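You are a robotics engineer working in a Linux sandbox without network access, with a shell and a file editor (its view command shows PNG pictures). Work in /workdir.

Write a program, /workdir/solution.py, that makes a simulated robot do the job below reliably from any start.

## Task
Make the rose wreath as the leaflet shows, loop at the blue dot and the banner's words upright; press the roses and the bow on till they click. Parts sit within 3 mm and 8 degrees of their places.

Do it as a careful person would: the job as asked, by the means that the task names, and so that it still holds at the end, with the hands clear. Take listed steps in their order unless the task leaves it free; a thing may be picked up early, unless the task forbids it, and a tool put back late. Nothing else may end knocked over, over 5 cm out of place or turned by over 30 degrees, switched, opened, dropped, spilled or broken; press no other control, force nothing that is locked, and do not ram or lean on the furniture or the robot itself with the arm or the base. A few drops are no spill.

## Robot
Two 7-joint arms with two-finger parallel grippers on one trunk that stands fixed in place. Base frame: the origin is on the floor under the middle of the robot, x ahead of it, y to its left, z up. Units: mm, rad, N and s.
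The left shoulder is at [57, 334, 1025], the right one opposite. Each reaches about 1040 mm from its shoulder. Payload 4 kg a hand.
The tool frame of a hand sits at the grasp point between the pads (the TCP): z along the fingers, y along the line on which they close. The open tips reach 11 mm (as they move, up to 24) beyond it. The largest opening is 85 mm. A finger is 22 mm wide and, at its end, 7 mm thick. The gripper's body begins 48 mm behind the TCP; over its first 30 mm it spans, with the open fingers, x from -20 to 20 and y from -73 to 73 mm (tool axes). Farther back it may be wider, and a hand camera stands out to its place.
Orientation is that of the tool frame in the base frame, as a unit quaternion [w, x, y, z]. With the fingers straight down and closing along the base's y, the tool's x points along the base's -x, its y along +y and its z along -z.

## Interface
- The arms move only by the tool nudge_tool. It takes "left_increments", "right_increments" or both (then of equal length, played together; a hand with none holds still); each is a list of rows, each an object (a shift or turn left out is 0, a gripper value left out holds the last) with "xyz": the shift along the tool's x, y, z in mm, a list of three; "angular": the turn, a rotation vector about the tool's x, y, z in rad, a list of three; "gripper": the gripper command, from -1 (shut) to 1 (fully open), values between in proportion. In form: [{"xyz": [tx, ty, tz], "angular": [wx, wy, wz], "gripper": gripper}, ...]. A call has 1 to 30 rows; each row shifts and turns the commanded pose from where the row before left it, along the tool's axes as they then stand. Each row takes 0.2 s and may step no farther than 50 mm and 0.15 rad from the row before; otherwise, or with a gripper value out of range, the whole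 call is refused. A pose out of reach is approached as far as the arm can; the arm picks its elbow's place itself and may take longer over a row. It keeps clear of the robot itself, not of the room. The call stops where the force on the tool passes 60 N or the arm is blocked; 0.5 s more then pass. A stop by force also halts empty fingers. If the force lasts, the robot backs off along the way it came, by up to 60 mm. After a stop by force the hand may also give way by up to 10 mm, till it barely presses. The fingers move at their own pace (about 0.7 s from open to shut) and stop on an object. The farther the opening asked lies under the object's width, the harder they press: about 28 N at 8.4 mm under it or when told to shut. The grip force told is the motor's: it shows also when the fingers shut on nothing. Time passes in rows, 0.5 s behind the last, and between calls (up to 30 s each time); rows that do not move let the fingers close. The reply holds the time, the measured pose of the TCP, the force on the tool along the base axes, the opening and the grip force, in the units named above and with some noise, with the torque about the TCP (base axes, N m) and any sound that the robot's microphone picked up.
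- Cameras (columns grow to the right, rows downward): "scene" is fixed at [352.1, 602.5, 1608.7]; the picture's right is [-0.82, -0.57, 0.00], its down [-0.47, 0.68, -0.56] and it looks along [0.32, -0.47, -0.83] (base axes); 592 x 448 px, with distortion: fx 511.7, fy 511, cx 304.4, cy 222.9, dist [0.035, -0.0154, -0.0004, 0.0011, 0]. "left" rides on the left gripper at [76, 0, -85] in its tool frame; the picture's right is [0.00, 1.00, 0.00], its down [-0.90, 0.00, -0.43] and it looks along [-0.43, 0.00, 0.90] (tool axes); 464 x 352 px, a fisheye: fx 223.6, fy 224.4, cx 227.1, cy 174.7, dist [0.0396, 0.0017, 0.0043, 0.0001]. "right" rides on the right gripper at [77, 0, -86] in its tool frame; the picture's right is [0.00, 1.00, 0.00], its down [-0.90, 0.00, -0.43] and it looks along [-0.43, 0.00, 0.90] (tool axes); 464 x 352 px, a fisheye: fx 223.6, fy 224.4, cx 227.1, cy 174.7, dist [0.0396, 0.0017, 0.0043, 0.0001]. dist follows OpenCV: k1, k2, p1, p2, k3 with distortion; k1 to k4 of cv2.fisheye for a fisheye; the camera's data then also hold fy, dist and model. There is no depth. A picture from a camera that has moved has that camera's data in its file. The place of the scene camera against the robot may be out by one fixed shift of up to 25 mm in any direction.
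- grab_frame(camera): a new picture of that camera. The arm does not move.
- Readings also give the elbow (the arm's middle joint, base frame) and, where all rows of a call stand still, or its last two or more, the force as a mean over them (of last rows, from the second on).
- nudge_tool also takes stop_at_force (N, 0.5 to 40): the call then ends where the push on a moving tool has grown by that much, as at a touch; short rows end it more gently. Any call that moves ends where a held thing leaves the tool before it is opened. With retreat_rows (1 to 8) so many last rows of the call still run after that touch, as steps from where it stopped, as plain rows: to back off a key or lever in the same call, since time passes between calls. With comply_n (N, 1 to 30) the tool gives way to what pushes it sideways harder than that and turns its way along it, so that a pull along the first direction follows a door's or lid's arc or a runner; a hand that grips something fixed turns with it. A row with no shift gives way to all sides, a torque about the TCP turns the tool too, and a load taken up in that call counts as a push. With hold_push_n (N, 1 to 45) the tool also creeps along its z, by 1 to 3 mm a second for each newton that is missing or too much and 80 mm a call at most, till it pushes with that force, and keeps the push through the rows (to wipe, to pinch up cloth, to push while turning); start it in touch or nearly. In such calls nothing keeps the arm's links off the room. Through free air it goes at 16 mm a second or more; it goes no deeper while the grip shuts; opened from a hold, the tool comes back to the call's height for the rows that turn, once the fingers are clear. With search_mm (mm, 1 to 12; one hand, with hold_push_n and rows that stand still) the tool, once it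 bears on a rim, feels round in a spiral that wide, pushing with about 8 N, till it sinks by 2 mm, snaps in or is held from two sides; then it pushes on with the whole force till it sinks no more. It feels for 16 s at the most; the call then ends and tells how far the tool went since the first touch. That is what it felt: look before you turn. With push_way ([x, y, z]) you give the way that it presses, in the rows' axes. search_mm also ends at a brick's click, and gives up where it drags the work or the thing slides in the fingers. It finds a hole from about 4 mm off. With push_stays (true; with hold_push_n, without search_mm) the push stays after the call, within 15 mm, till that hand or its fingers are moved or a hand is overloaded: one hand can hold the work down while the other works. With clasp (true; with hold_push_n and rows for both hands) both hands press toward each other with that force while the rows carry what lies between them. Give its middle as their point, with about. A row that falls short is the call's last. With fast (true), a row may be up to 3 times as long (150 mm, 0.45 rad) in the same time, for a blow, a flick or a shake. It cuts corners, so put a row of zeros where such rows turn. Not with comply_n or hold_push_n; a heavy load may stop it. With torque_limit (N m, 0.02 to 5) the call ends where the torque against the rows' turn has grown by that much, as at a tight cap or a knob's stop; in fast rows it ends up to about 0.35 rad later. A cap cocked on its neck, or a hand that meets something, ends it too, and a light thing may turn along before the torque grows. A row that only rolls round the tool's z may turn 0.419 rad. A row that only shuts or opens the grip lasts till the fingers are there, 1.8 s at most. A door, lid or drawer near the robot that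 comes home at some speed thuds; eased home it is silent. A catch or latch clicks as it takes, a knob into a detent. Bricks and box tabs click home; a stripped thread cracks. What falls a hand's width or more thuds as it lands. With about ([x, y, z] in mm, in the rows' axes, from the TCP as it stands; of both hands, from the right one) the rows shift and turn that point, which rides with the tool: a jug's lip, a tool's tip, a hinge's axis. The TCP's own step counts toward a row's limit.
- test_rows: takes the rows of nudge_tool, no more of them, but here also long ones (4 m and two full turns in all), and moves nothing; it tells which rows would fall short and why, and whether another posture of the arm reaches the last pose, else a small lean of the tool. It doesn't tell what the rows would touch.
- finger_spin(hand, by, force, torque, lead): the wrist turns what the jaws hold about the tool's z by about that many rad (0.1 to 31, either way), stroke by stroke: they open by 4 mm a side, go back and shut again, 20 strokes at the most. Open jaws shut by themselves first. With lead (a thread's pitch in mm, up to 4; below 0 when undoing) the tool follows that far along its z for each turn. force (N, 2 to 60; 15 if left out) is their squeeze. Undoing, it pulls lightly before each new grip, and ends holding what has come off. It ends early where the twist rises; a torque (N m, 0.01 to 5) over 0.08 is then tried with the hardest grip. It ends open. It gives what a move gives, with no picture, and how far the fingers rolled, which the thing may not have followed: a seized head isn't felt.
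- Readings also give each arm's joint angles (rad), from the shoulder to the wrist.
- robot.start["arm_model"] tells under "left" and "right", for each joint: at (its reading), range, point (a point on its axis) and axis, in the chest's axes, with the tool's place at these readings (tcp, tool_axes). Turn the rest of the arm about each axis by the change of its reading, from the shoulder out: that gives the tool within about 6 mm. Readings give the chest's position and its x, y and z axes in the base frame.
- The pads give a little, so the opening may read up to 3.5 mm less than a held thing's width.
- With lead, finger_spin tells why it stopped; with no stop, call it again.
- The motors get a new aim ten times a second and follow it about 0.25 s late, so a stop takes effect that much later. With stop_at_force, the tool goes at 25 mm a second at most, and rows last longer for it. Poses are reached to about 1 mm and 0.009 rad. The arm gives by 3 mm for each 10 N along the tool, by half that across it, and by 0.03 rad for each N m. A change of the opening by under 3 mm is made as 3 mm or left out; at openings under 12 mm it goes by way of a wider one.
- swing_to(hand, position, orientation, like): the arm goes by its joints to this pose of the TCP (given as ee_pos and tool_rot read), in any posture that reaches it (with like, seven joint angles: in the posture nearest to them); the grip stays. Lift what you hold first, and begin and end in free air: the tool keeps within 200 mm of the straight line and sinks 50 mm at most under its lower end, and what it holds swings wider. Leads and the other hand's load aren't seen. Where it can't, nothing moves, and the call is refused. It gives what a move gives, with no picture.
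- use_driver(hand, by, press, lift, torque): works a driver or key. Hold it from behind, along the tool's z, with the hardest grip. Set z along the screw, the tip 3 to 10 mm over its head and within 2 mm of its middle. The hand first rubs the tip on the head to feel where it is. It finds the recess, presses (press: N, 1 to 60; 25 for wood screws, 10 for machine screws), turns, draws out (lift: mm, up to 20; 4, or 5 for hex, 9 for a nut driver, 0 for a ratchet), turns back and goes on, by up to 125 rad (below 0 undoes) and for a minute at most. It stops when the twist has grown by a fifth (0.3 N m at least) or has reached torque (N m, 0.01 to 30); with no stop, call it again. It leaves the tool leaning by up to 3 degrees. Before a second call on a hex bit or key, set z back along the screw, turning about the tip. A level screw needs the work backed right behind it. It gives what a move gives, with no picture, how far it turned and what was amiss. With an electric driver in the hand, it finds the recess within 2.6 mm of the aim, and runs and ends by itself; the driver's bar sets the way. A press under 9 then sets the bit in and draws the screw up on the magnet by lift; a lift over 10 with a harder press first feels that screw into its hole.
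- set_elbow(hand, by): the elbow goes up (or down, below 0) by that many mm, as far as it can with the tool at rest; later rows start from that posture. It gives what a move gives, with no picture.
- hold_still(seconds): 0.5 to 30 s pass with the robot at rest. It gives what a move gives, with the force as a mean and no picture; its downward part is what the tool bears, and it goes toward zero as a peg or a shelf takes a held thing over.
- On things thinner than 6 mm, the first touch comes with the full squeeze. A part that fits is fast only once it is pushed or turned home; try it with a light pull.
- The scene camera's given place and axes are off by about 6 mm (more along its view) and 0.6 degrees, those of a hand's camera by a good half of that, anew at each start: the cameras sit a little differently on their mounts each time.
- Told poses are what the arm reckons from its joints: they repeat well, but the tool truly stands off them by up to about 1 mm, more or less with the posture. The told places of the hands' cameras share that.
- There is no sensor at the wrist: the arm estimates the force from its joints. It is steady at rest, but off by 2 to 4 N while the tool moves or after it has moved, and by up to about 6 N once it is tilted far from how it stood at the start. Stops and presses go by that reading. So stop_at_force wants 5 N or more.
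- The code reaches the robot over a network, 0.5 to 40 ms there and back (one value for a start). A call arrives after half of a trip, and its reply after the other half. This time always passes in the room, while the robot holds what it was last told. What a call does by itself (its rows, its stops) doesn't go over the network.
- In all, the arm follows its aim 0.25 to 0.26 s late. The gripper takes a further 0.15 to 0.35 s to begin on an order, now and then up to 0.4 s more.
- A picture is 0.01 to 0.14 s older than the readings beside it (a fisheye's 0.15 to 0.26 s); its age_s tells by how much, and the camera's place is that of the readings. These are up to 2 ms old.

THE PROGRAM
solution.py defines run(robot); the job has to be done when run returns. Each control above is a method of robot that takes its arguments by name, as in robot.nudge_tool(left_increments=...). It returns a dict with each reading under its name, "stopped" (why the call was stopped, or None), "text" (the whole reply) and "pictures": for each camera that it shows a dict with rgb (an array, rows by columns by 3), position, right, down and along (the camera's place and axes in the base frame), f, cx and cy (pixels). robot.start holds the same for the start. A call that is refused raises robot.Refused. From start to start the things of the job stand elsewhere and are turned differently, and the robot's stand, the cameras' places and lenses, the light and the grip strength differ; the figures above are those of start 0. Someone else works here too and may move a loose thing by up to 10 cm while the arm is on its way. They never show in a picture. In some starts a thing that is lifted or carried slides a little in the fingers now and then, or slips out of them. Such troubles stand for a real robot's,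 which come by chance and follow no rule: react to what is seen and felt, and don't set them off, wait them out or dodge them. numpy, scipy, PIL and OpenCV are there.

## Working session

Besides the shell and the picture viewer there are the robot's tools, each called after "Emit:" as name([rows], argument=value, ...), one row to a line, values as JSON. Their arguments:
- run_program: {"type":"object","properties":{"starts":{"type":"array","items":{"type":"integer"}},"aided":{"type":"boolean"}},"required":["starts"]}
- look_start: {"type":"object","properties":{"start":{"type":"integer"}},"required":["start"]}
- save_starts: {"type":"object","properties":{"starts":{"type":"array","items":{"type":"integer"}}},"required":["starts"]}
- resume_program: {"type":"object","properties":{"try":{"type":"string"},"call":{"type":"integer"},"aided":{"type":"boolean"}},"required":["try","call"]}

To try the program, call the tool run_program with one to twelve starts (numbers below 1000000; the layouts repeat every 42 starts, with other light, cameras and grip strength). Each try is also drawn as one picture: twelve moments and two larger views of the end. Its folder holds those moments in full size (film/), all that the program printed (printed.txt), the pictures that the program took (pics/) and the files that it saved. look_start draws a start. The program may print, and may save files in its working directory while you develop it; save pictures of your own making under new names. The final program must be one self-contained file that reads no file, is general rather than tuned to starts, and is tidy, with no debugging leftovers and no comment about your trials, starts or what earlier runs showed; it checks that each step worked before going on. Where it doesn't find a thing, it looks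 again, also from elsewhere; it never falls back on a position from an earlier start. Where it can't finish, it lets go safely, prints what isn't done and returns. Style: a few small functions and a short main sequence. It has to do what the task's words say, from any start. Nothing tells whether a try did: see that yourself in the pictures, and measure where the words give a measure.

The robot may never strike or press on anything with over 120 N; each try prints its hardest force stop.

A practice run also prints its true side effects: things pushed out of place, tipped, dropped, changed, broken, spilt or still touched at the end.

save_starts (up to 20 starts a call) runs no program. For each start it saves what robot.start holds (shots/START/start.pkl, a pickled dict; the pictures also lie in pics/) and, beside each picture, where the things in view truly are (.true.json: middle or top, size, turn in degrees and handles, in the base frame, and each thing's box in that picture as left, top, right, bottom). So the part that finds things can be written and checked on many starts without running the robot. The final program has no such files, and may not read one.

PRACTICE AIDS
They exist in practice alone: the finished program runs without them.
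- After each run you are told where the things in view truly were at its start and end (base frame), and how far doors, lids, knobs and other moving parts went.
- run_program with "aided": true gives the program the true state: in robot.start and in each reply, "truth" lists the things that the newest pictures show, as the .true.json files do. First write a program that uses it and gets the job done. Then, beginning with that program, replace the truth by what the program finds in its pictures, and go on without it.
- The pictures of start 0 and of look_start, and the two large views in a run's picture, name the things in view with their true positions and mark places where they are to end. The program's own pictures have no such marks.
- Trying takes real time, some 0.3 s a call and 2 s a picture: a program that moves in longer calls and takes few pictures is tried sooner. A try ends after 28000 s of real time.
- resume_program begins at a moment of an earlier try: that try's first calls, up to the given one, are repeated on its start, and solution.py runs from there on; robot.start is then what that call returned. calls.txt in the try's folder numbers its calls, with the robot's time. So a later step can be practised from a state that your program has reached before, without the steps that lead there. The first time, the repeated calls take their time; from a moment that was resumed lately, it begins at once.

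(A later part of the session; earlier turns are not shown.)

View /workdir/v/a.png

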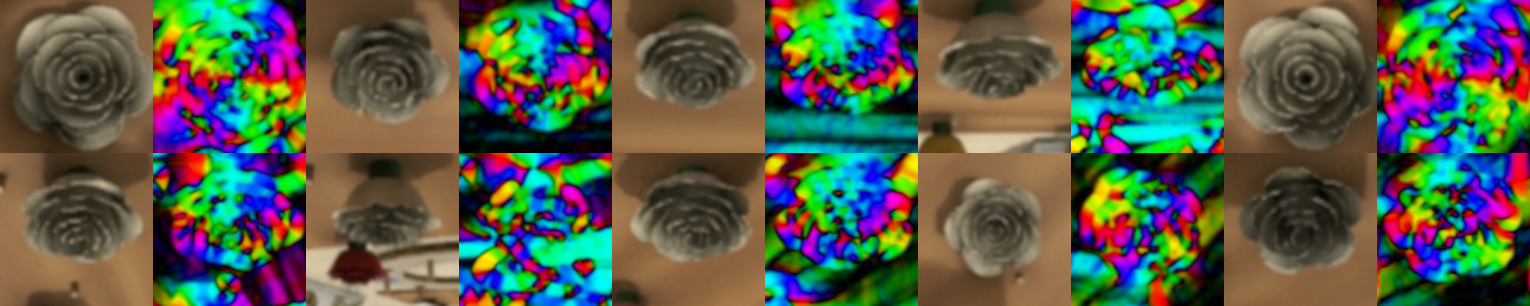

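```bash
cd /workdir && ls && wc -l p/*.py && cat p/1_base.py p/2_view.py p/3_kinds.py
```

```text
base0.py
bowhull.npy
build.sh
cal.pkl
cal32.pkl
cal32b.pkl
calib0.py
cam.py
crops.py
data.py
dev.py
fitbow.py
hooks.py
hull.py
lf.py
mont.py
ov.py
p
pics
reach.py
runs
shots
solution.py
src
start0
t1.py
t10.py
t11.py
t12.py
t2.py
t3.py
t4.py
t5.py
t6.py
t7.py
t8.py
t9.py
tab.py
v
vf.py
  101 p/1_base.py
   90 p/2_view.py
   79 p/3_kinds.py
   99 p/4_fit.py
  106 p/5_hoop.py
  130 p/6_arm.py
  368 p/7_job.py
   16 p/9_main.py
  989 total
from itertools import product

import cv2
import numpy as np
from scipy import ndimage
from scipy.optimize import least_squares
from scipy.spatial.transform import Rotation

TABLE, BOARD, HOOP_TOP, PEG_TOP = 750., 756., 760., 780.5
HOOP_OUT, HOOP_IN, PEG_CIRCLE, DOT = 114., 69., 92., 11.7
SHOULDER = {'left': np.array([60., 330., 1025.]), 'right': np.array([60., -330., 1025.])}
UP = np.array([0., 0., 1.])
DOWN = np.diag([-1., 1., -1.])
CAMERA_AT = np.array([76.8, 0., -85.5])
CAMERA_AXES = Rotation.from_euler('zy', [90, -25.485], degrees=True).as_matrix()


class Trouble(Exception):
    """A step did not go as expected."""


# ---------------------------------------------------------------- geometry

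def frame(at=(0, 0, 0), axes=np.eye(3)):
    pose = np.eye(4)
    pose[:3, :3], pose[:3, 3] = axes, at
    return pose


def turn(axis, degrees):
    i, j = {'x': (1, 2), 'y': (2, 0), 'z': (0, 1)}[axis]
    c, s = np.cos(np.radians(degrees)), np.sin(np.radians(degrees))
    pose = np.eye(4)
    pose[[i, i, j, j], [i, j, i, j]] = c, -s, s, c
    return pose


def carry(pose, points):
    return points @ np.swapaxes(pose[..., :3, :3], -1, -2) + (pose[:3, 3] if pose.ndim == 2 else pose[..., None, :3, 3])


def raised(pose, by):
    return frame(by * UP) @ pose


def tool_pose(at, heading, tilt=0, lean=0):
    """Fingers down, turned to a heading, tilted about their closing line and leant across it."""
    return frame(at) @ turn('z', heading) @ turn('y', -tilt) @ turn('x', lean) @ frame(axes=DOWN)


def unit(degrees):
    a = np.radians(degrees)
    return np.stack([np.cos(a), np.sin(a), 0 * a], -1)


def heading_of(v):
    return np.degrees(np.arctan2(v[..., 1], v[..., 0]))


def slant_of(pose):
    return np.degrees(np.arccos(np.clip(pose[..., 2, 2], -1, 1)))


def wrapped(degrees, period=360):
    return (degrees + period / 2) % period - period / 2


def angle_between(a, b):
    return np.degrees(np.arccos(np.clip(((a * b)[..., :3, :3].sum((-1, -2)) - 1) / 2, -1, 1)))


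def apart(a, b):
    return np.linalg.norm((np.asarray(a) - b)[..., :2], axis=-1)


def box(xs, ys, zs):
    return np.array(list(product(xs, ys, zs)), float)


def lathe(*rings):
    return np.concatenate([r * unit(np.arange(0, 360, 20.)) + z * UP for r, z in rings])


def level_grid(low, high, z, step):
    x, y = np.meshgrid(np.arange(low[0], high[0], step), np.arange(low[1], high[1], step), indexing='ij')
    return np.stack([x, y, np.full_like(x, z)], -1)


def tip_reach(opening):
    return np.interp(opening, [0, 16, 30, 44, 60, 85], [24.1, 24.3, 23.6, 22.1, 18.9, 10.8])


def finger_pieces(opening):
    """Convex pieces that hold the fingers, in the tool frame."""
    y, z = opening / 2, tip_reach(opening)
    one = [box((-11, 11), (y, y + 7), (z - 38, z)),
           np.r_[box((-8, 8), (y + 6, y + 12), (z - 7,)), box((-13, 13), (y + 4, y + 19), (z - 44,))],
           np.r_[box((-15, 15), (y + 3, y + 36), (z - 46,)), box((-19, 19), (7, 52 + y / 2), (-72,))]]
    return one + [piece * [1, -1, 1] for piece in one]


# ---------------------------------------------------------------- pictures

def ramp(value, low, high):
    return np.clip((value - low) / (high - low), 0, 1)


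def fill(image, pixels, value):
    cv2.fillConvexPoly(image, cv2.convexHull(np.int32(pixels * 16)), value, cv2.LINE_8, 4)


class View:
    """One picture of a hand camera, with the means to go between pixels and places."""

    def __init__(self, picture, opening):
        self.raw = picture['rgb'].astype(np.float32)
        self.focal = np.array([picture['f'], picture['fy']])
        self.centre = np.array([picture['cx'], picture['cy']])
        self.dist, self.opening = picture['dist'], opening
        axes = np.array([picture['right'], picture['down'], picture['along']]).T
        self.tool = frame(picture['position'], Rotation.from_matrix(axes @ CAMERA_AXES.T).as_matrix()) @ frame(-CAMERA_AT)
        self.correct(np.zeros(6), np.ones(3))

    def mount(self, error):
        """Applies the error of the camera's mount: three shifts in mm and three turns in 1/100 rad."""
        self.at = carry(self.tool, CAMERA_AT + error[:3])
        self.axes = self.tool[:3, :3] @ Rotation.from_rotvec(error[3:] / 100).as_matrix() @ CAMERA_AXES
        return self

    def correct(self, error, gains):
        self.mount(error)
        self.rgb, self.masks = self.raw * np.float32(gains), {}
        v, u = np.indices(self.raw.shape[:2])
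        hidden = np.uint8((np.hypot(u - self.centre[0], v - self.centre[1]) > 240) | (v > 305))
        for piece in finger_pieces(self.opening):
            fill(hidden, self.pixels(carry(self.tool, piece)), 1)
        hidden[[0, -1]] = hidden[:, [0, -1]] = 1
        self.open = np.float32(1 - cv2.dilate(hidden, np.ones((5, 5))))
        return self

    def stretch(self, angle):
        return np.polyval([*self.dist[::-1], 1], angle * angle)

    def pixels(self, points):
        q = (points - self.at) @ self.axes
        r = np.hypot(q[..., :1], q[..., 1:2]) + 1e-9
        angle = np.minimum(np.arctan2(r, q[..., 2:]), 1.5)
        return self.centre + self.focal * q[..., :2] * angle * self.stretch(angle) / r

    def on_level(self, pixels, z):
        q = (pixels - self.centre) / self.focal
        angle = r = np.hypot(q[..., :1], q[..., 1:]) + 1e-9
        for _ in range(5):
            angle = r / self.stretch(angle)
        ray = np.concatenate([q / r * np.sin(angle), np.cos(angle)], -1) @ self.axes.T
        return self.at + ray * (z - self.at[2]) / ray[..., 2:]

    def sample(self, image, points):
        uv = np.float32(self.pixels(points))
        flat = uv.reshape(-1, uv.shape[-2], 2)
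        return cv2.remap(image, flat[..., 0], flat[..., 1], cv2.INTER_LINEAR).reshape(uv.shape[:-1] + image.shape[2:])

    def mask(self, colour):
        """How much each pixel has of a colour, from 0 to 1."""
        if colour not in self.masks:
            red, green, blue = np.moveaxis(cv2.GaussianBlur(self.rgb, (0, 0), .7), -1, 0)
            light = red + green + blue + 6
            self.masks[colour] = np.float32(COLOURS[colour]((red - green) / light, (blue - green) / light, np.log(light)))
        return self.masks[colour]


def roughness(light):
    disc = cv2.getStructuringElement(cv2.MORPH_ELLIPSE, (11, 11))
    ripple = cv2.morphologyEx(light, cv2.MORPH_CLOSE, disc) - cv2.morphologyEx(light, cv2.MORPH_OPEN, disc)
    return cv2.morphologyEx(ripple, cv2.MORPH_CLOSE, disc)


# a and b are the shares by which red and blue exceed green, light is the logarithm of the brightness
COLOURS = {
    'green': lambda a, b, light: ramp(a, .01, -.08) * ramp(b, -.03, -.07),
    'blue': lambda a, b, light: ramp(b - a, -.04, .12) * ramp(b, -.08, -.03),
    'yellow': lambda a, b, light: ramp(b, -.13, -.21) * ramp(a, 0, .04),
    'reddish': lambda a, b, light: ramp(a + b, .02, .09) * ramp(a, .03, .07),
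    'deep red': lambda a, b, light: ramp(a, .26, .34),
    'white': lambda a, b, light: ramp(a - b, .22, .15) * ramp(abs(a - .04), .08, .04) * ramp(roughness(light), .06, .16),
    'paper': lambda a, b, light: ramp(b, -.055, -.038) * ramp(a, -.05, -.02) * ramp(a, .10, .06),
    'table': lambda a, b, light: ramp(a - b, .15, .12) * ramp(light - np.percentile(light, 90), -1., -.8),
    'board': lambda a, b, light: ramp(abs(a - .13), .06, .04) * ramp(abs(b + .12), .055, .04),
}


# ---------------------------------------------------------------- the parts

class Kind:
    """A sort of part. Its frame has the origin under its hole, z up and y along the line on which the fingers close.

    pieces: convex point sets, each with the index of its colour (None for a hole)
    period: the turn after which it looks the same; headings: the turns at which it can be held or put on
    contact, depth: how high it is held and how far the finger tips go past that
    gap, squeeze: the opening to come down with, and the ones to close to till the grip is firm
    give: a tilt and a lean of the hand against the part that are still comfortable
    seat, twist: its height on the wreath and its turn from the peg's radius; top: where it is pressed, if it clicks
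    """

    def __init__(self, name, colours, pieces, *, period, headings, contact, depth, gap, squeeze, give, seat, twist, top=None):
        self.name, self.colours, self.period, self.headings = name, colours, period, headings
        self.contact, self.depth, self.gap, self.squeeze, self.give = contact * UP, depth, gap, squeeze, give
        self.seat, self.twist, self.top = seat, twist, top
        self.points = np.concatenate([points for points, _ in pieces])
        ends = np.cumsum([0] + [len(points) for points, _ in pieces])
        self.spans = [(slice(a, b), index) for a, b, (_, index) in zip(ends, ends[1:], pieces)]

    def footprint(self, heading, step):
        """The part seen from above, on a grid of that step."""
        half = int(np.abs(self.points).max() / step) + 6
        image = np.zeros((2 * half + 1,) * 2, np.uint8)
        for span, index in self.spans:
            if index == 0:
                fill(image, carry(turn('z', heading), self.points[span])[:, 1::-1] / step + half, 1)
        return image


def banner_pieces():
    strips = [(box((x, x + 20.5), (-14, 14), (0, 3)), 0) for x in np.arange(-102.5, 102, 20.5)]
    return strips + [(lathe((3.5, 1.5)) + (x, 0, 0), None) for x in (-90.6, 90.6)]


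def loop_pieces():
    ring = [np.array([r * unit(a + b) + (32.6, 0, z) for b in (0, 30) for r in (8, 13.1) for z in (.7, 2.7)]) for a in range(0, 360, 30)]
    return [(points, 0) for points in [lathe((7.7, 0), (7.7, 10.6)), box((6, 22), (-5, 5), (.7, 2.7))] + ring]


def leaf_pieces():
    blade = np.array([(x, side * y, 6.4) for x, y in ((6, 2), (18.4, 10.8), (28.2, 8.7), (40, 0)) for side in (-1, 1)])
    return [(lathe((7.5, 0), (7.5, 7.4)), 0), (blade, 0), (blade * [-1, 1, 1], 0)]


def rose_pieces():
    petal = np.array([r * unit(a) + z * UP for r, a, z in ((9, 0, 12), (10, 0, 27.5), (24.5, 9, 27.5), (24.5, -9, 27.5), (22.3, 25, 26.5), (22.3, -25, 26.5))])
    bloom = [lathe((12.4, 10.3), (20.6, 27.6), (11.7, 33.8))] + [carry(turn('z', a), petal) for a in range(0, 360, 72)]
    return [(lathe((6.8, 0), (6.8, 10.3)), 1)] + [(points, 0) for points in bloom]


def bow_pieces():
    t = np.linspace(0, np.pi, 9)
    edge = np.c_[29.6 * np.sin(t), 4.5 + 7.1 * np.sin(t), 15.8 + 9.3 * np.sin(2 * t) * np.abs(np.sin(t)) ** 1.2]
    half = [np.r_[edge[i:i + 2], edge[i:i + 2] * [1, -1, 1]] for i in range(8)]
    half.append(carry(turn('z', 23), np.r_[box((-5, 6), (0,), (11.6,)), box((-5, 6), (-34,), (7.7,))]))
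    ribbon = half + [points * [-1, 1, 1] for points in half] + [box((-5.6, 5.6), (-7.2, 7.2), (11, 22.6))]
    return [(lathe((6.8, 0), (6.8, 10.3)), 1)] + [(points, 0) for points in ribbon]


BANNER = Kind('banner', ['paper'], banner_pieces(), period=180, headings=[0], contact=1.5, depth=6, gap=45, squeeze=[26],
              give=(14, 3), seat=760, twist=-90)
LOOP = Kind('loop', ['blue'], loop_pieces(), period=360, headings=[0], contact=6.5, depth=4.5, gap=30, squeeze=[0],
            give=(14, 3), seat=760, twist=0)
LEAF = Kind('leaf pair', ['green'], leaf_pieces(), period=180, headings=[0, 180], contact=4.5, depth=3.5, gap=30, squeeze=[0],
            give=(14, 3), seat=763, twist=20)
BOW = Kind('bow', ['blue', 'green'], bow_pieces(), period=360, headings=[0], contact=18, depth=5, gap=34, squeeze=[19.5, 16.3, 13],
           give=(12, 5), seat=772, twist=-90, top=25)
WHITE, PINK, YELLOW, RED = ROSES = [
    Kind(name + ' rose', [colour, 'green'], rose_pieces(), period=72, headings=range(0, 360, 15), contact=28, depth=16, gap=58,
         squeeze=[46, 42.8, 39.5], give=(25, 0), seat=772, twist=0, top=35.5)
    for name, colour in (('white', 'white'), ('pink', 'reddish'), ('yellow', 'yellow'), ('red', 'reddish'))]

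# The leaflet's steps; pegs count anticlockwise from the blue dot.
STEPS = ([(BANNER, 0), (LOOP, 0)] + [(LEAF, peg) for peg in range(1, 9)]
         + [(WHITE, 1), (WHITE, 6), (PINK, 2), (PINK, 5), (YELLOW, 3), (YELLOW, 8), (RED, 4), (RED, 7), (BOW, 0)])
```

```bash
cd /workdir && cat p/4_fit.py p/5_hoop.py p/6_arm.py
```

```text
# ---------------------------------------------------------------- finding parts in pictures

class Patch:
    """The piece of a picture round a part, to be compared with the part's outline."""

    def __init__(self, view, kind, pose):
        self.view, self.kind = view, kind
        uv = view.pixels(carry(pose, kind.points))
        self.low = np.clip(uv.min(0) - 16, 0, np.subtract(view.open.shape[::-1], 24)).astype(int)
        high = np.maximum(uv.max(0) + 16, self.low + 16).astype(int)
        window = np.s_[self.low[1]:high[1], self.low[0]:high[0]]
        self.weight = view.open[window][..., None] * np.float32([1, 1.7][:len(kind.colours)])
        self.seen = np.dstack([view.mask(colour)[window] for colour in kind.colours])

    def drawn(self, pose):
        points = carry(pose, self.kind.points)
        uv = (self.view.pixels(points) - self.low) * 3 + 1
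        distance = np.linalg.norm(points - self.view.at, axis=1)
        image = np.zeros(np.multiply(self.seen.shape, (3, 3, 1)), np.uint8)
        for span, index in sorted(self.kind.spans, key=lambda piece: 0 if piece[1] is None else -distance[piece[0]].mean()):
            fill(image, uv[span], (255 * (index == 0), 255 * (index == 1)))
        small = cv2.resize(image, self.seen.shape[1::-1], interpolation=cv2.INTER_AREA)
        return cv2.GaussianBlur(np.float32(small) / 255, (0, 0), .8).reshape(self.seen.shape)

    def residual(self, pose, blur):
        return cv2.GaussianBlur((self.drawn(pose) - self.seen) * self.weight, (0, 0), blur).ravel()

    def misfit(self, pose):
        """How much of the part and its near surroundings disagrees with the picture, as a share of the part."""
        drawn = self.drawn(pose)
        near = cv2.dilate(drawn.sum(-1), np.ones((13, 13)))[..., None] > .5
        return ((((drawn - self.seen) * self.weight) ** 2 * near).sum() + 30) / ((drawn * self.weight).sum() + 30)


def fit(kind, views, pose, slack, blurs=(3, 3, 1.5, 1.5, 1.5, .7, .7, .7)):
    """Moves a pose till the part's outline matches the views; slack is how far off it may be, in mm and degrees about its axes."""
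    patches = [Patch(view, kind, pose) for view in views]
    stiffness = 8 / np.square(slack)

    def posed(x):
        return pose @ frame(kind.contact + x[:3], Rotation.from_rotvec(np.radians(x[3:])).as_matrix()) @ frame(-kind.contact)

    def residual(x, blur):
        return np.concatenate([patch.residual(posed(x), blur) for patch in patches])

    x = np.zeros(6)
    for count, blur in enumerate(blurs):
        steps = np.array([.7, .7, .9, 2, 2, 1.5]) * (-1) ** count
        now = residual(x, blur)
        slope = np.array([(residual(x + step, blur) - now) for step in np.diag(steps)]) / steps[:, None]
        x -= np.clip(np.linalg.solve(slope @ slope.T + np.diag(stiffness), slope @ now + stiffness * x), -5 * abs(steps), 5 * abs(steps))
    return posed(x), max(patch.misfit(posed(x)) for patch in patches)


def overlay(views, colour, grid):
    """A colour's map on a level grid, taken mostly from the views that look straight down on each place."""
    total, weights = 0, 1e-9
    for view in views:
        weight = view.sample(view.open, grid) * (100 / np.linalg.norm(grid - view.at, axis=-1)) ** 5
        total, weights = total + weight * view.sample(view.mask(colour), grid), weights + weight
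    return np.float32(total / weights)


def sightings(kind, views, centre, reach, step=3.):
    """Rough poses at which the views show something like the part, the likeliest first."""
    grid = level_grid(centre - reach - 110, centre + reach + 110, BOARD + 8 + .6 * kind.contact[2], step)
    seen = overlay(views, kind.colours[0], grid)
    headings = np.arange(0, kind.period, 6 if kind is BANNER else 12)
    scores = []
    for heading in headings:
        inside = kind.footprint(heading, step)
        around = cv2.dilate(inside, np.ones((7, 7))) - inside
        scores.append(cv2.filter2D(seen, -1, inside / inside.sum() - around / around.sum()))
    score, best = np.max(scores, 0), np.argmax(scores, 0)
    peaks = (score == ndimage.maximum_filter(score, int(50 / step))) & (score > .25) & (np.abs(grid - centre)[..., :2].max(-1) < reach)
    if kind in (PINK, RED):
        peaks &= (cv2.blur(overlay(views, 'deep red', grid), (7, 7)) > .5 * cv2.blur(seen, (7, 7))) == (kind is RED)
    order = np.argsort(-score[peaks])
    return [frame([*at[:2], BOARD + (0 if kind.top else 8)]) @ turn('z', heading)
            for at, heading in zip(grid[peaks][order], headings[best[peaks]][order])]


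def postures(kind, pose):
    """The ways in which a part seen at that pose may lie."""
    about = frame(.7 * kind.contact)
    if kind in ROSES:
        return [pose] + [frame([*pose[:2, 3], TABLE + 18]) @ turn('z', a) @ turn('y', 60) @ frame(-22 * UP) for a in range(0, 360, 45)]
    if kind is BOW:
        leans = [turn('x', 0), turn('x', 30), turn('x', -30), turn('y', 30), turn('y', -30), turn('y', 180)]
        return [pose @ about @ turn('z', a) @ lean @ np.linalg.inv(about) for a in (0, 180) for lean in leans]
    return [pose]


def identify(kind, views, pose):
    """The best pose near a sighting, and its misfit."""
    tries = [fit(kind, views, guess, (8, 8, 6, 6, 6, 20), (4, 3, 3, 2, 2)) for guess in postures(kind, pose)]
    return min(tries, key=lambda found: found[1] + slant_of(found[0]) / 4000)


# ---------------------------------------------------------------- the hoop and the room round it

def hoop_pose(x):
    return frame([x[0], x[1], 0]) @ turn('z', x[2])


def place_of(hoop, kind, peg):
    """Where a part belongs on the wreath."""
    radius = PEG_CIRCLE * np.cos(np.radians(80)) if kind is BANNER else PEG_CIRCLE
    return hoop_pose(hoop) @ turn('z', 40 * peg) @ frame([radius, 0, kind.seat]) @ turn('z', kind.twist)


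def spot_hoop(views):
    """Rough place of the hoop: where an outer and an inner circle of edges lie, turned to where the band is bluest."""
    grid = level_grid((330, -420), (980, 420), HOOP_TOP - 2, 3.)
    k = level_grid((-126, -126), (127, 127), 0, 3.)
    r = apart(k, 0) + 1e-6
    ring = np.exp(-(r - HOOP_OUT) ** 2 / 18) / HOOP_OUT - np.exp(-(r - HOOP_IN) ** 2 / 18) / HOOP_IN
    ring /= np.abs(ring).sum()
    score = 0
    for view in views:
        gx, gy = np.gradient(cv2.GaussianBlur(np.log(view.sample(view.raw, grid)[..., 2] + 10), (0, 0), 1))
        size = np.hypot(gx, gy) + .03
        score = score + cv2.filter2D(gx / size, -1, ring * k[..., 0] / r) + cv2.filter2D(gy / size, -1, ring * k[..., 1] / r)
    centre = grid[np.unravel_index(score.argmax(), score.shape)]
    band = centre + np.linspace(82, 102, 6)[:, None, None] * unit(np.arange(360.))
    blueness = 0
    for view in views:
        red, _, blue = np.moveaxis(view.sample(view.raw, band) + 10, -1, 0)
        blueness = blueness + (view.sample(view.open, band) * np.maximum(0, np.log(blue / red))).mean(0)
    return np.r_[centre[:2], ndimage.gaussian_filter1d(blueness, 5, mode='wrap').argmax()], score.max() / len(views)


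def hoop_circles(hoop):
    centre = np.r_[hoop[:2], HOOP_TOP]
    return (centre, HOOP_OUT), (centre + (PEG_CIRCLE + .7) * unit(hoop[2]), DOT)


def edge_pixels(view, centre, radius, reach):
    """Pixels on the edge of the hoop's face, or of the blue dot, within some reach of where it is expected."""
    out = unit(np.arange(0, 360, 6 if radius == DOT else 2))
    steps = np.arange(-reach - 2, reach + 2.1, .25)
    along = np.cross(out, UP)[:, None, None] * np.linspace(-1, 1, 5)[:, None, None] * min(1.5, radius / 15)
    rim = centre + radius * out
    colour = view.sample(view.rgb, rim[:, None, None] + out[:, None, None] * steps[:, None] + along).mean(1) + 3
    red, green, blue = np.moveaxis(colour, -1, 0)
    level = (red - blue) / colour.sum(-1) if radius == DOT else blue / blue.mean(1, keepdims=True)
    slope = ndimage.gaussian_filter1d(level, 2, axis=1, order=1)
    row, peak = np.arange(len(out)), slope[:, 8:-8].argmax(1) + 8
    a, b, c = (slope[row, peak + i] for i in (-1, 0, 1))
    found = rim + out * (steps[peak] + .25 * np.clip(.5 * (a - c) / (a - 2 * b + c - 1e-9), -1, 1))[:, None]
    inside, outside = (np.log(colour[row, peak + i] / green[row, peak + i, None]) for i in (-8, 8))
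    good = (b > .01) & (b >= np.maximum(a, c)) & (view.sample(view.open, found) > .9)
    if radius == DOT:
        good &= (inside[:, 2] > inside[:, 0]) & (outside[:, 0] > outside[:, 2])
    else:
        good &= (((view.at - rim) * out).sum(1) < 0) & (abs(inside[:, 0] - .2) < .2) & (outside[:, 2] > inside[:, 2] + .1)
    return view.pixels(found[good])


def fit_hoop(views, hoop, reaches, calibrate=False):
    """Fits the hoop's x, y and turn to its edges, and with calibrate also the camera's mount. Tells how many edge points agree."""
    x = np.r_[hoop, np.zeros(6 * calibrate)]
    slack = np.array([5, 5, 1, 6, 6, 6, 1.5, 1.5, 1.5])[:len(x)]

    def gaps(x):
        seen = [view.mount(x[3:]) if calibrate else view for view in views]
        return np.concatenate([apart(view.on_level(pixels, HOOP_TOP), centre) - radius
                               for view, pair in zip(seen, edges) for pixels, (centre, radius) in zip(pair, hoop_circles(x))])

    for reach in reaches:
        edges = [[edge_pixels(view, *circle, reach) for circle in hoop_circles(x)] for view in views]
        before = np.r_[x[:3], np.zeros(6 * calibrate)]
        x = least_squares(lambda x: np.r_[gaps(x), (x - before) / slack], x, loss='soft_l1', f_scale=.3).x
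        agreeing = (abs(gaps(x)) < .6).sum()
    return x, agreeing


def white_balance(views, hoop):
    """Gains that give the hoop's band its known colour."""
    band = np.r_[hoop[:2], HOOP_TOP] + np.array([80, 105.])[:, None, None] * unit(np.arange(0, 360, 6.))
    colours = np.concatenate([view.sample(view.raw, band)[view.sample(view.open, band) > .9] for view in views]) + 1
    return np.exp([.17, 0, -.41] - np.median(np.log(colours / colours[:, 1:2]), 0))


class Skyline:
    """How high pale things such as the leaflet may stand: every line of sight that ends on bare wood lowers it."""

    LOW, STEP = np.array([150., -850.]), 8.

    def __init__(self):
        self.grid = level_grid(self.LOW, (1100, 850), 0, self.STEP)
        self.height = np.where(self.grid[..., 0] < 400, TABLE, 1040.)

    def carve(self, view):
        wood = cv2.morphologyEx(np.uint8((cv2.blur(view.mask('paper'), (5, 5)) < .5) & (view.open > 0)), cv2.MORPH_OPEN, np.ones((21, 21)))
        labels, _ = ndimage.label(wood)
        wood = np.float32(wood & (np.bincount(labels.ravel()) > 6000)[labels])
        for z in np.arange(TABLE, view.at[2] - 40, 10):
            self.height[(view.sample(wood, self.grid + z * UP) > .9) & (self.height > z)] = z

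    def at(self, points):
        index = np.clip(np.round((points[..., :2] - self.LOW) / self.STEP), 0, np.subtract(self.height.shape, 1)).astype(int)
        return self.height[index[..., 0], index[..., 1]]


# ---------------------------------------------------------------- the arms

def hand_points(opening):
    """Points on the outside of the hand and its camera, in the tool frame."""
    y, z = opening / 2, tip_reach(opening)
    return np.r_[box((-11, 11), (-y - 8, y + 8), (z,)), box((-11, 11), (-y - 14, y + 14), (z - 20,)),
                 box((-15, 15), (-y - 34, y + 34), (z - 46,)), box((-20, 20), (-58 - y / 3, 58 + y / 3), (-55,)),
                 box((-42, 42), (-35, 35), (-90, -170)), box((60, 100), (-22, 22), (-66,))]


class Arm:
    def __init__(self, robot, side, skyline):
        self.robot, self.side, self.skyline, self.reply = robot, side, skyline, robot.start
        self.sign = 1 if side == 'left' else -1
        self.error, self.gains = np.zeros(6), np.ones(3)
        self.pose = self.measured()
        self.clicks, self.survey, self.leads = 0, [], {}

    def read(self, name):
        return np.array(self.reply[f'{self.side}_{name}'], float)

    def measured(self):
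        return frame(self.read('ee_pos'), Rotation.from_quat(np.roll(self.read('tool_rot'), -1)).as_matrix())

    def wrist(self, pose):
        return pose[..., :3, 3] - 309.5 * pose[..., :3, 2] - SHOULDER[self.side]

    def roll(self, pose):
        """The heading against the arm's own direction, counted so that the last joint works from 25 to 280 degrees."""
        across = pose[..., :3, 1]
        return (self.sign * (heading_of(across) - 90 - heading_of(self.wrist(pose))) + 27) % 360 - 27

    def angles(self, pose):
        _, pitch, lean = Rotation.from_matrix(pose[:3, :3] @ DOWN).as_euler('ZYX', degrees=True)
        heading = heading_of(-pose[:3, 0])
        near = heading_of(self.wrist(pose)) + self.sign * self.roll(pose)
        return np.array([near + wrapped(heading - near), -pitch, lean])

    def strain(self, poses, opening, others=(), own=None):
        """How awkward poses are, for reach and for what stands round them; over about 10 is not to be tried."""
        reach = np.linalg.norm(self.wrist(poses) + 30 * UP, axis=-1)
        cost = np.maximum(0, reach - 700) ** 2 / 60 + np.maximum(0, 400 - reach) / 10
        cost += np.maximum(0, abs(self.roll(poses) - 152) - 120) ** 2 / 15 + (slant_of(poses) - 180) ** 2 / 500
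        points = carry(poses, hand_points(opening))
        ground = self.skyline.at(points) + 4
        if own is not None:
            ground[apart(points, own) < 42] = TABLE
        for other in others:
            ground = np.maximum(ground, other[2] - 6 * np.maximum(0, apart(points, other) - 25))
        sunk = np.maximum(ground, TABLE + 25) - points[..., 2]
        sunk[..., :8] = np.where(ground > TABLE + 25, sunk, 0)[..., :8]
        return cost + np.minimum(np.maximum(0, sunk).max(-1), 60) / 2

    def play(self, rows, **options):
        for first in range(0, len(rows), 30):
            self.reply = self.robot.nudge_tool(**{self.side + '_increments': rows[first:first + 30]}, **options)
            self.clicks += 'snap' in str(self.reply.get('heard'))
            if self.reply['stopped'] or 'out of reach' in self.reply['text']:
                self.pose = self.measured()
            if self.reply['stopped']:
                return False
        return True

    def rows(self, pose, step=45.):
        """Rows along a straight line, turning the way round that the wrist allows."""
        first, last = np.r_[self.pose[:3, 3], self.angles(self.pose)], np.r_[pose[:3, 3], self.angles(pose)]
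        count = int(max(np.linalg.norm((last - first)[:3]) / step, abs(last - first)[3:].sum() / 8)) + 1
        way = [tool_pose(x[:3], *x[3:]) for x in np.linspace(first, last, count + 1)]
        self.pose = pose
        return [{'xyz': step[:3, 3].tolist(), 'angular': Rotation.from_matrix(step[:3, :3]).as_rotvec().tolist()}
                for step in (np.linalg.inv(a) @ b for a, b in zip(way, way[1:]))]

    def go(self, *way, step=45., **options):
        """Goes through poses in free air and makes sure that it got there."""
        if not self.play([row for pose in way for row in self.rows(pose, step)] + [{}, {}], **options):
            raise Trouble(f'the {self.side} arm was stopped: {self.reply["stopped"]}')
        measured = self.measured()
        if np.linalg.norm((measured - way[-1])[:3, 3]) > 5 or angle_between(measured, way[-1]) > 3:
            self.pose = measured
            raise Trouble(f'the {self.side} arm did not get to {way[-1][:3, 3].round()}')
        turned = Rotation.from_matrix(measured[:3, :3] @ self.pose[:3, :3].T).as_rotvec()
        self.pose = frame((.7 * self.pose + .3 * measured)[:3, 3], Rotation.from_rotvec(.3 * turned).as_matrix() @ self.pose[:3, :3])

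    def settle(self, pose):
        """Goes to a pose close by and takes out what the joints leave over."""
        for _ in range(3):
            self.go(pose, step=10)
            if apart(self.read('ee_pos'), pose[:3, 3]) < .4:
                break
            self.pose = frame(self.read('ee_pos'), self.pose[:3, :3])

    def travel(self, pose, height=875.):
        """Up, across at a height of the TCP, and down."""
        way = []
        for end in (self.pose, pose):
            if end[2, 3] < height:
                over = raised(end, height - end[2, 3])
                wrist = self.wrist(over)
                way.append(frame(-max(0, np.linalg.norm(wrist) - 722) * unit(heading_of(wrist))) @ over)
        self.go(*way, pose)

    def feel(self, pose, force, step=5.):
        """Moves gently toward a pose; tells whether it got there without meeting that force."""
        return self.play(self.rows(pose, step) + [{}], stop_at_force=force)

    def grip(self, opening):
        self.play([{'gripper': opening / 42.5 - 1}, {}])

    def look(self):
        picture = self.robot.grab_frame(camera=self.side)['pictures'][self.side]
        return View(picture, float(self.read('opening'))).correct(self.error, self.gains)

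    def look_at(self, target, distance, heading=None, aside=0):
        """Takes a picture of a place from above, at about that heading if one is given."""
        heading = self.angles(self.pose)[0] if heading is None else heading
        eye = CAMERA_AT + distance * np.array([-.17, aside, .985])
        options = [(tool_pose(target, heading + by, tilt) @ frame(-eye), abs(by) / 60) for by in range(-180, 180, 15) for tilt in (0, 10, 20, 30)]
        poses, costs = map(np.array, zip(*options))
        costs += self.strain(poses, self.read('opening'))
        if costs.min() > 12:
            raise Trouble(f'the {self.side} hand can not look at {np.round(target)}')
        self.travel(poses[costs.argmin()])
        view = self.look()
        self.skyline.carve(view)
        return view

    def park(self):
        self.travel(tool_pose([420, 450 * self.sign, 1000], 45 * self.sign), 920)
```

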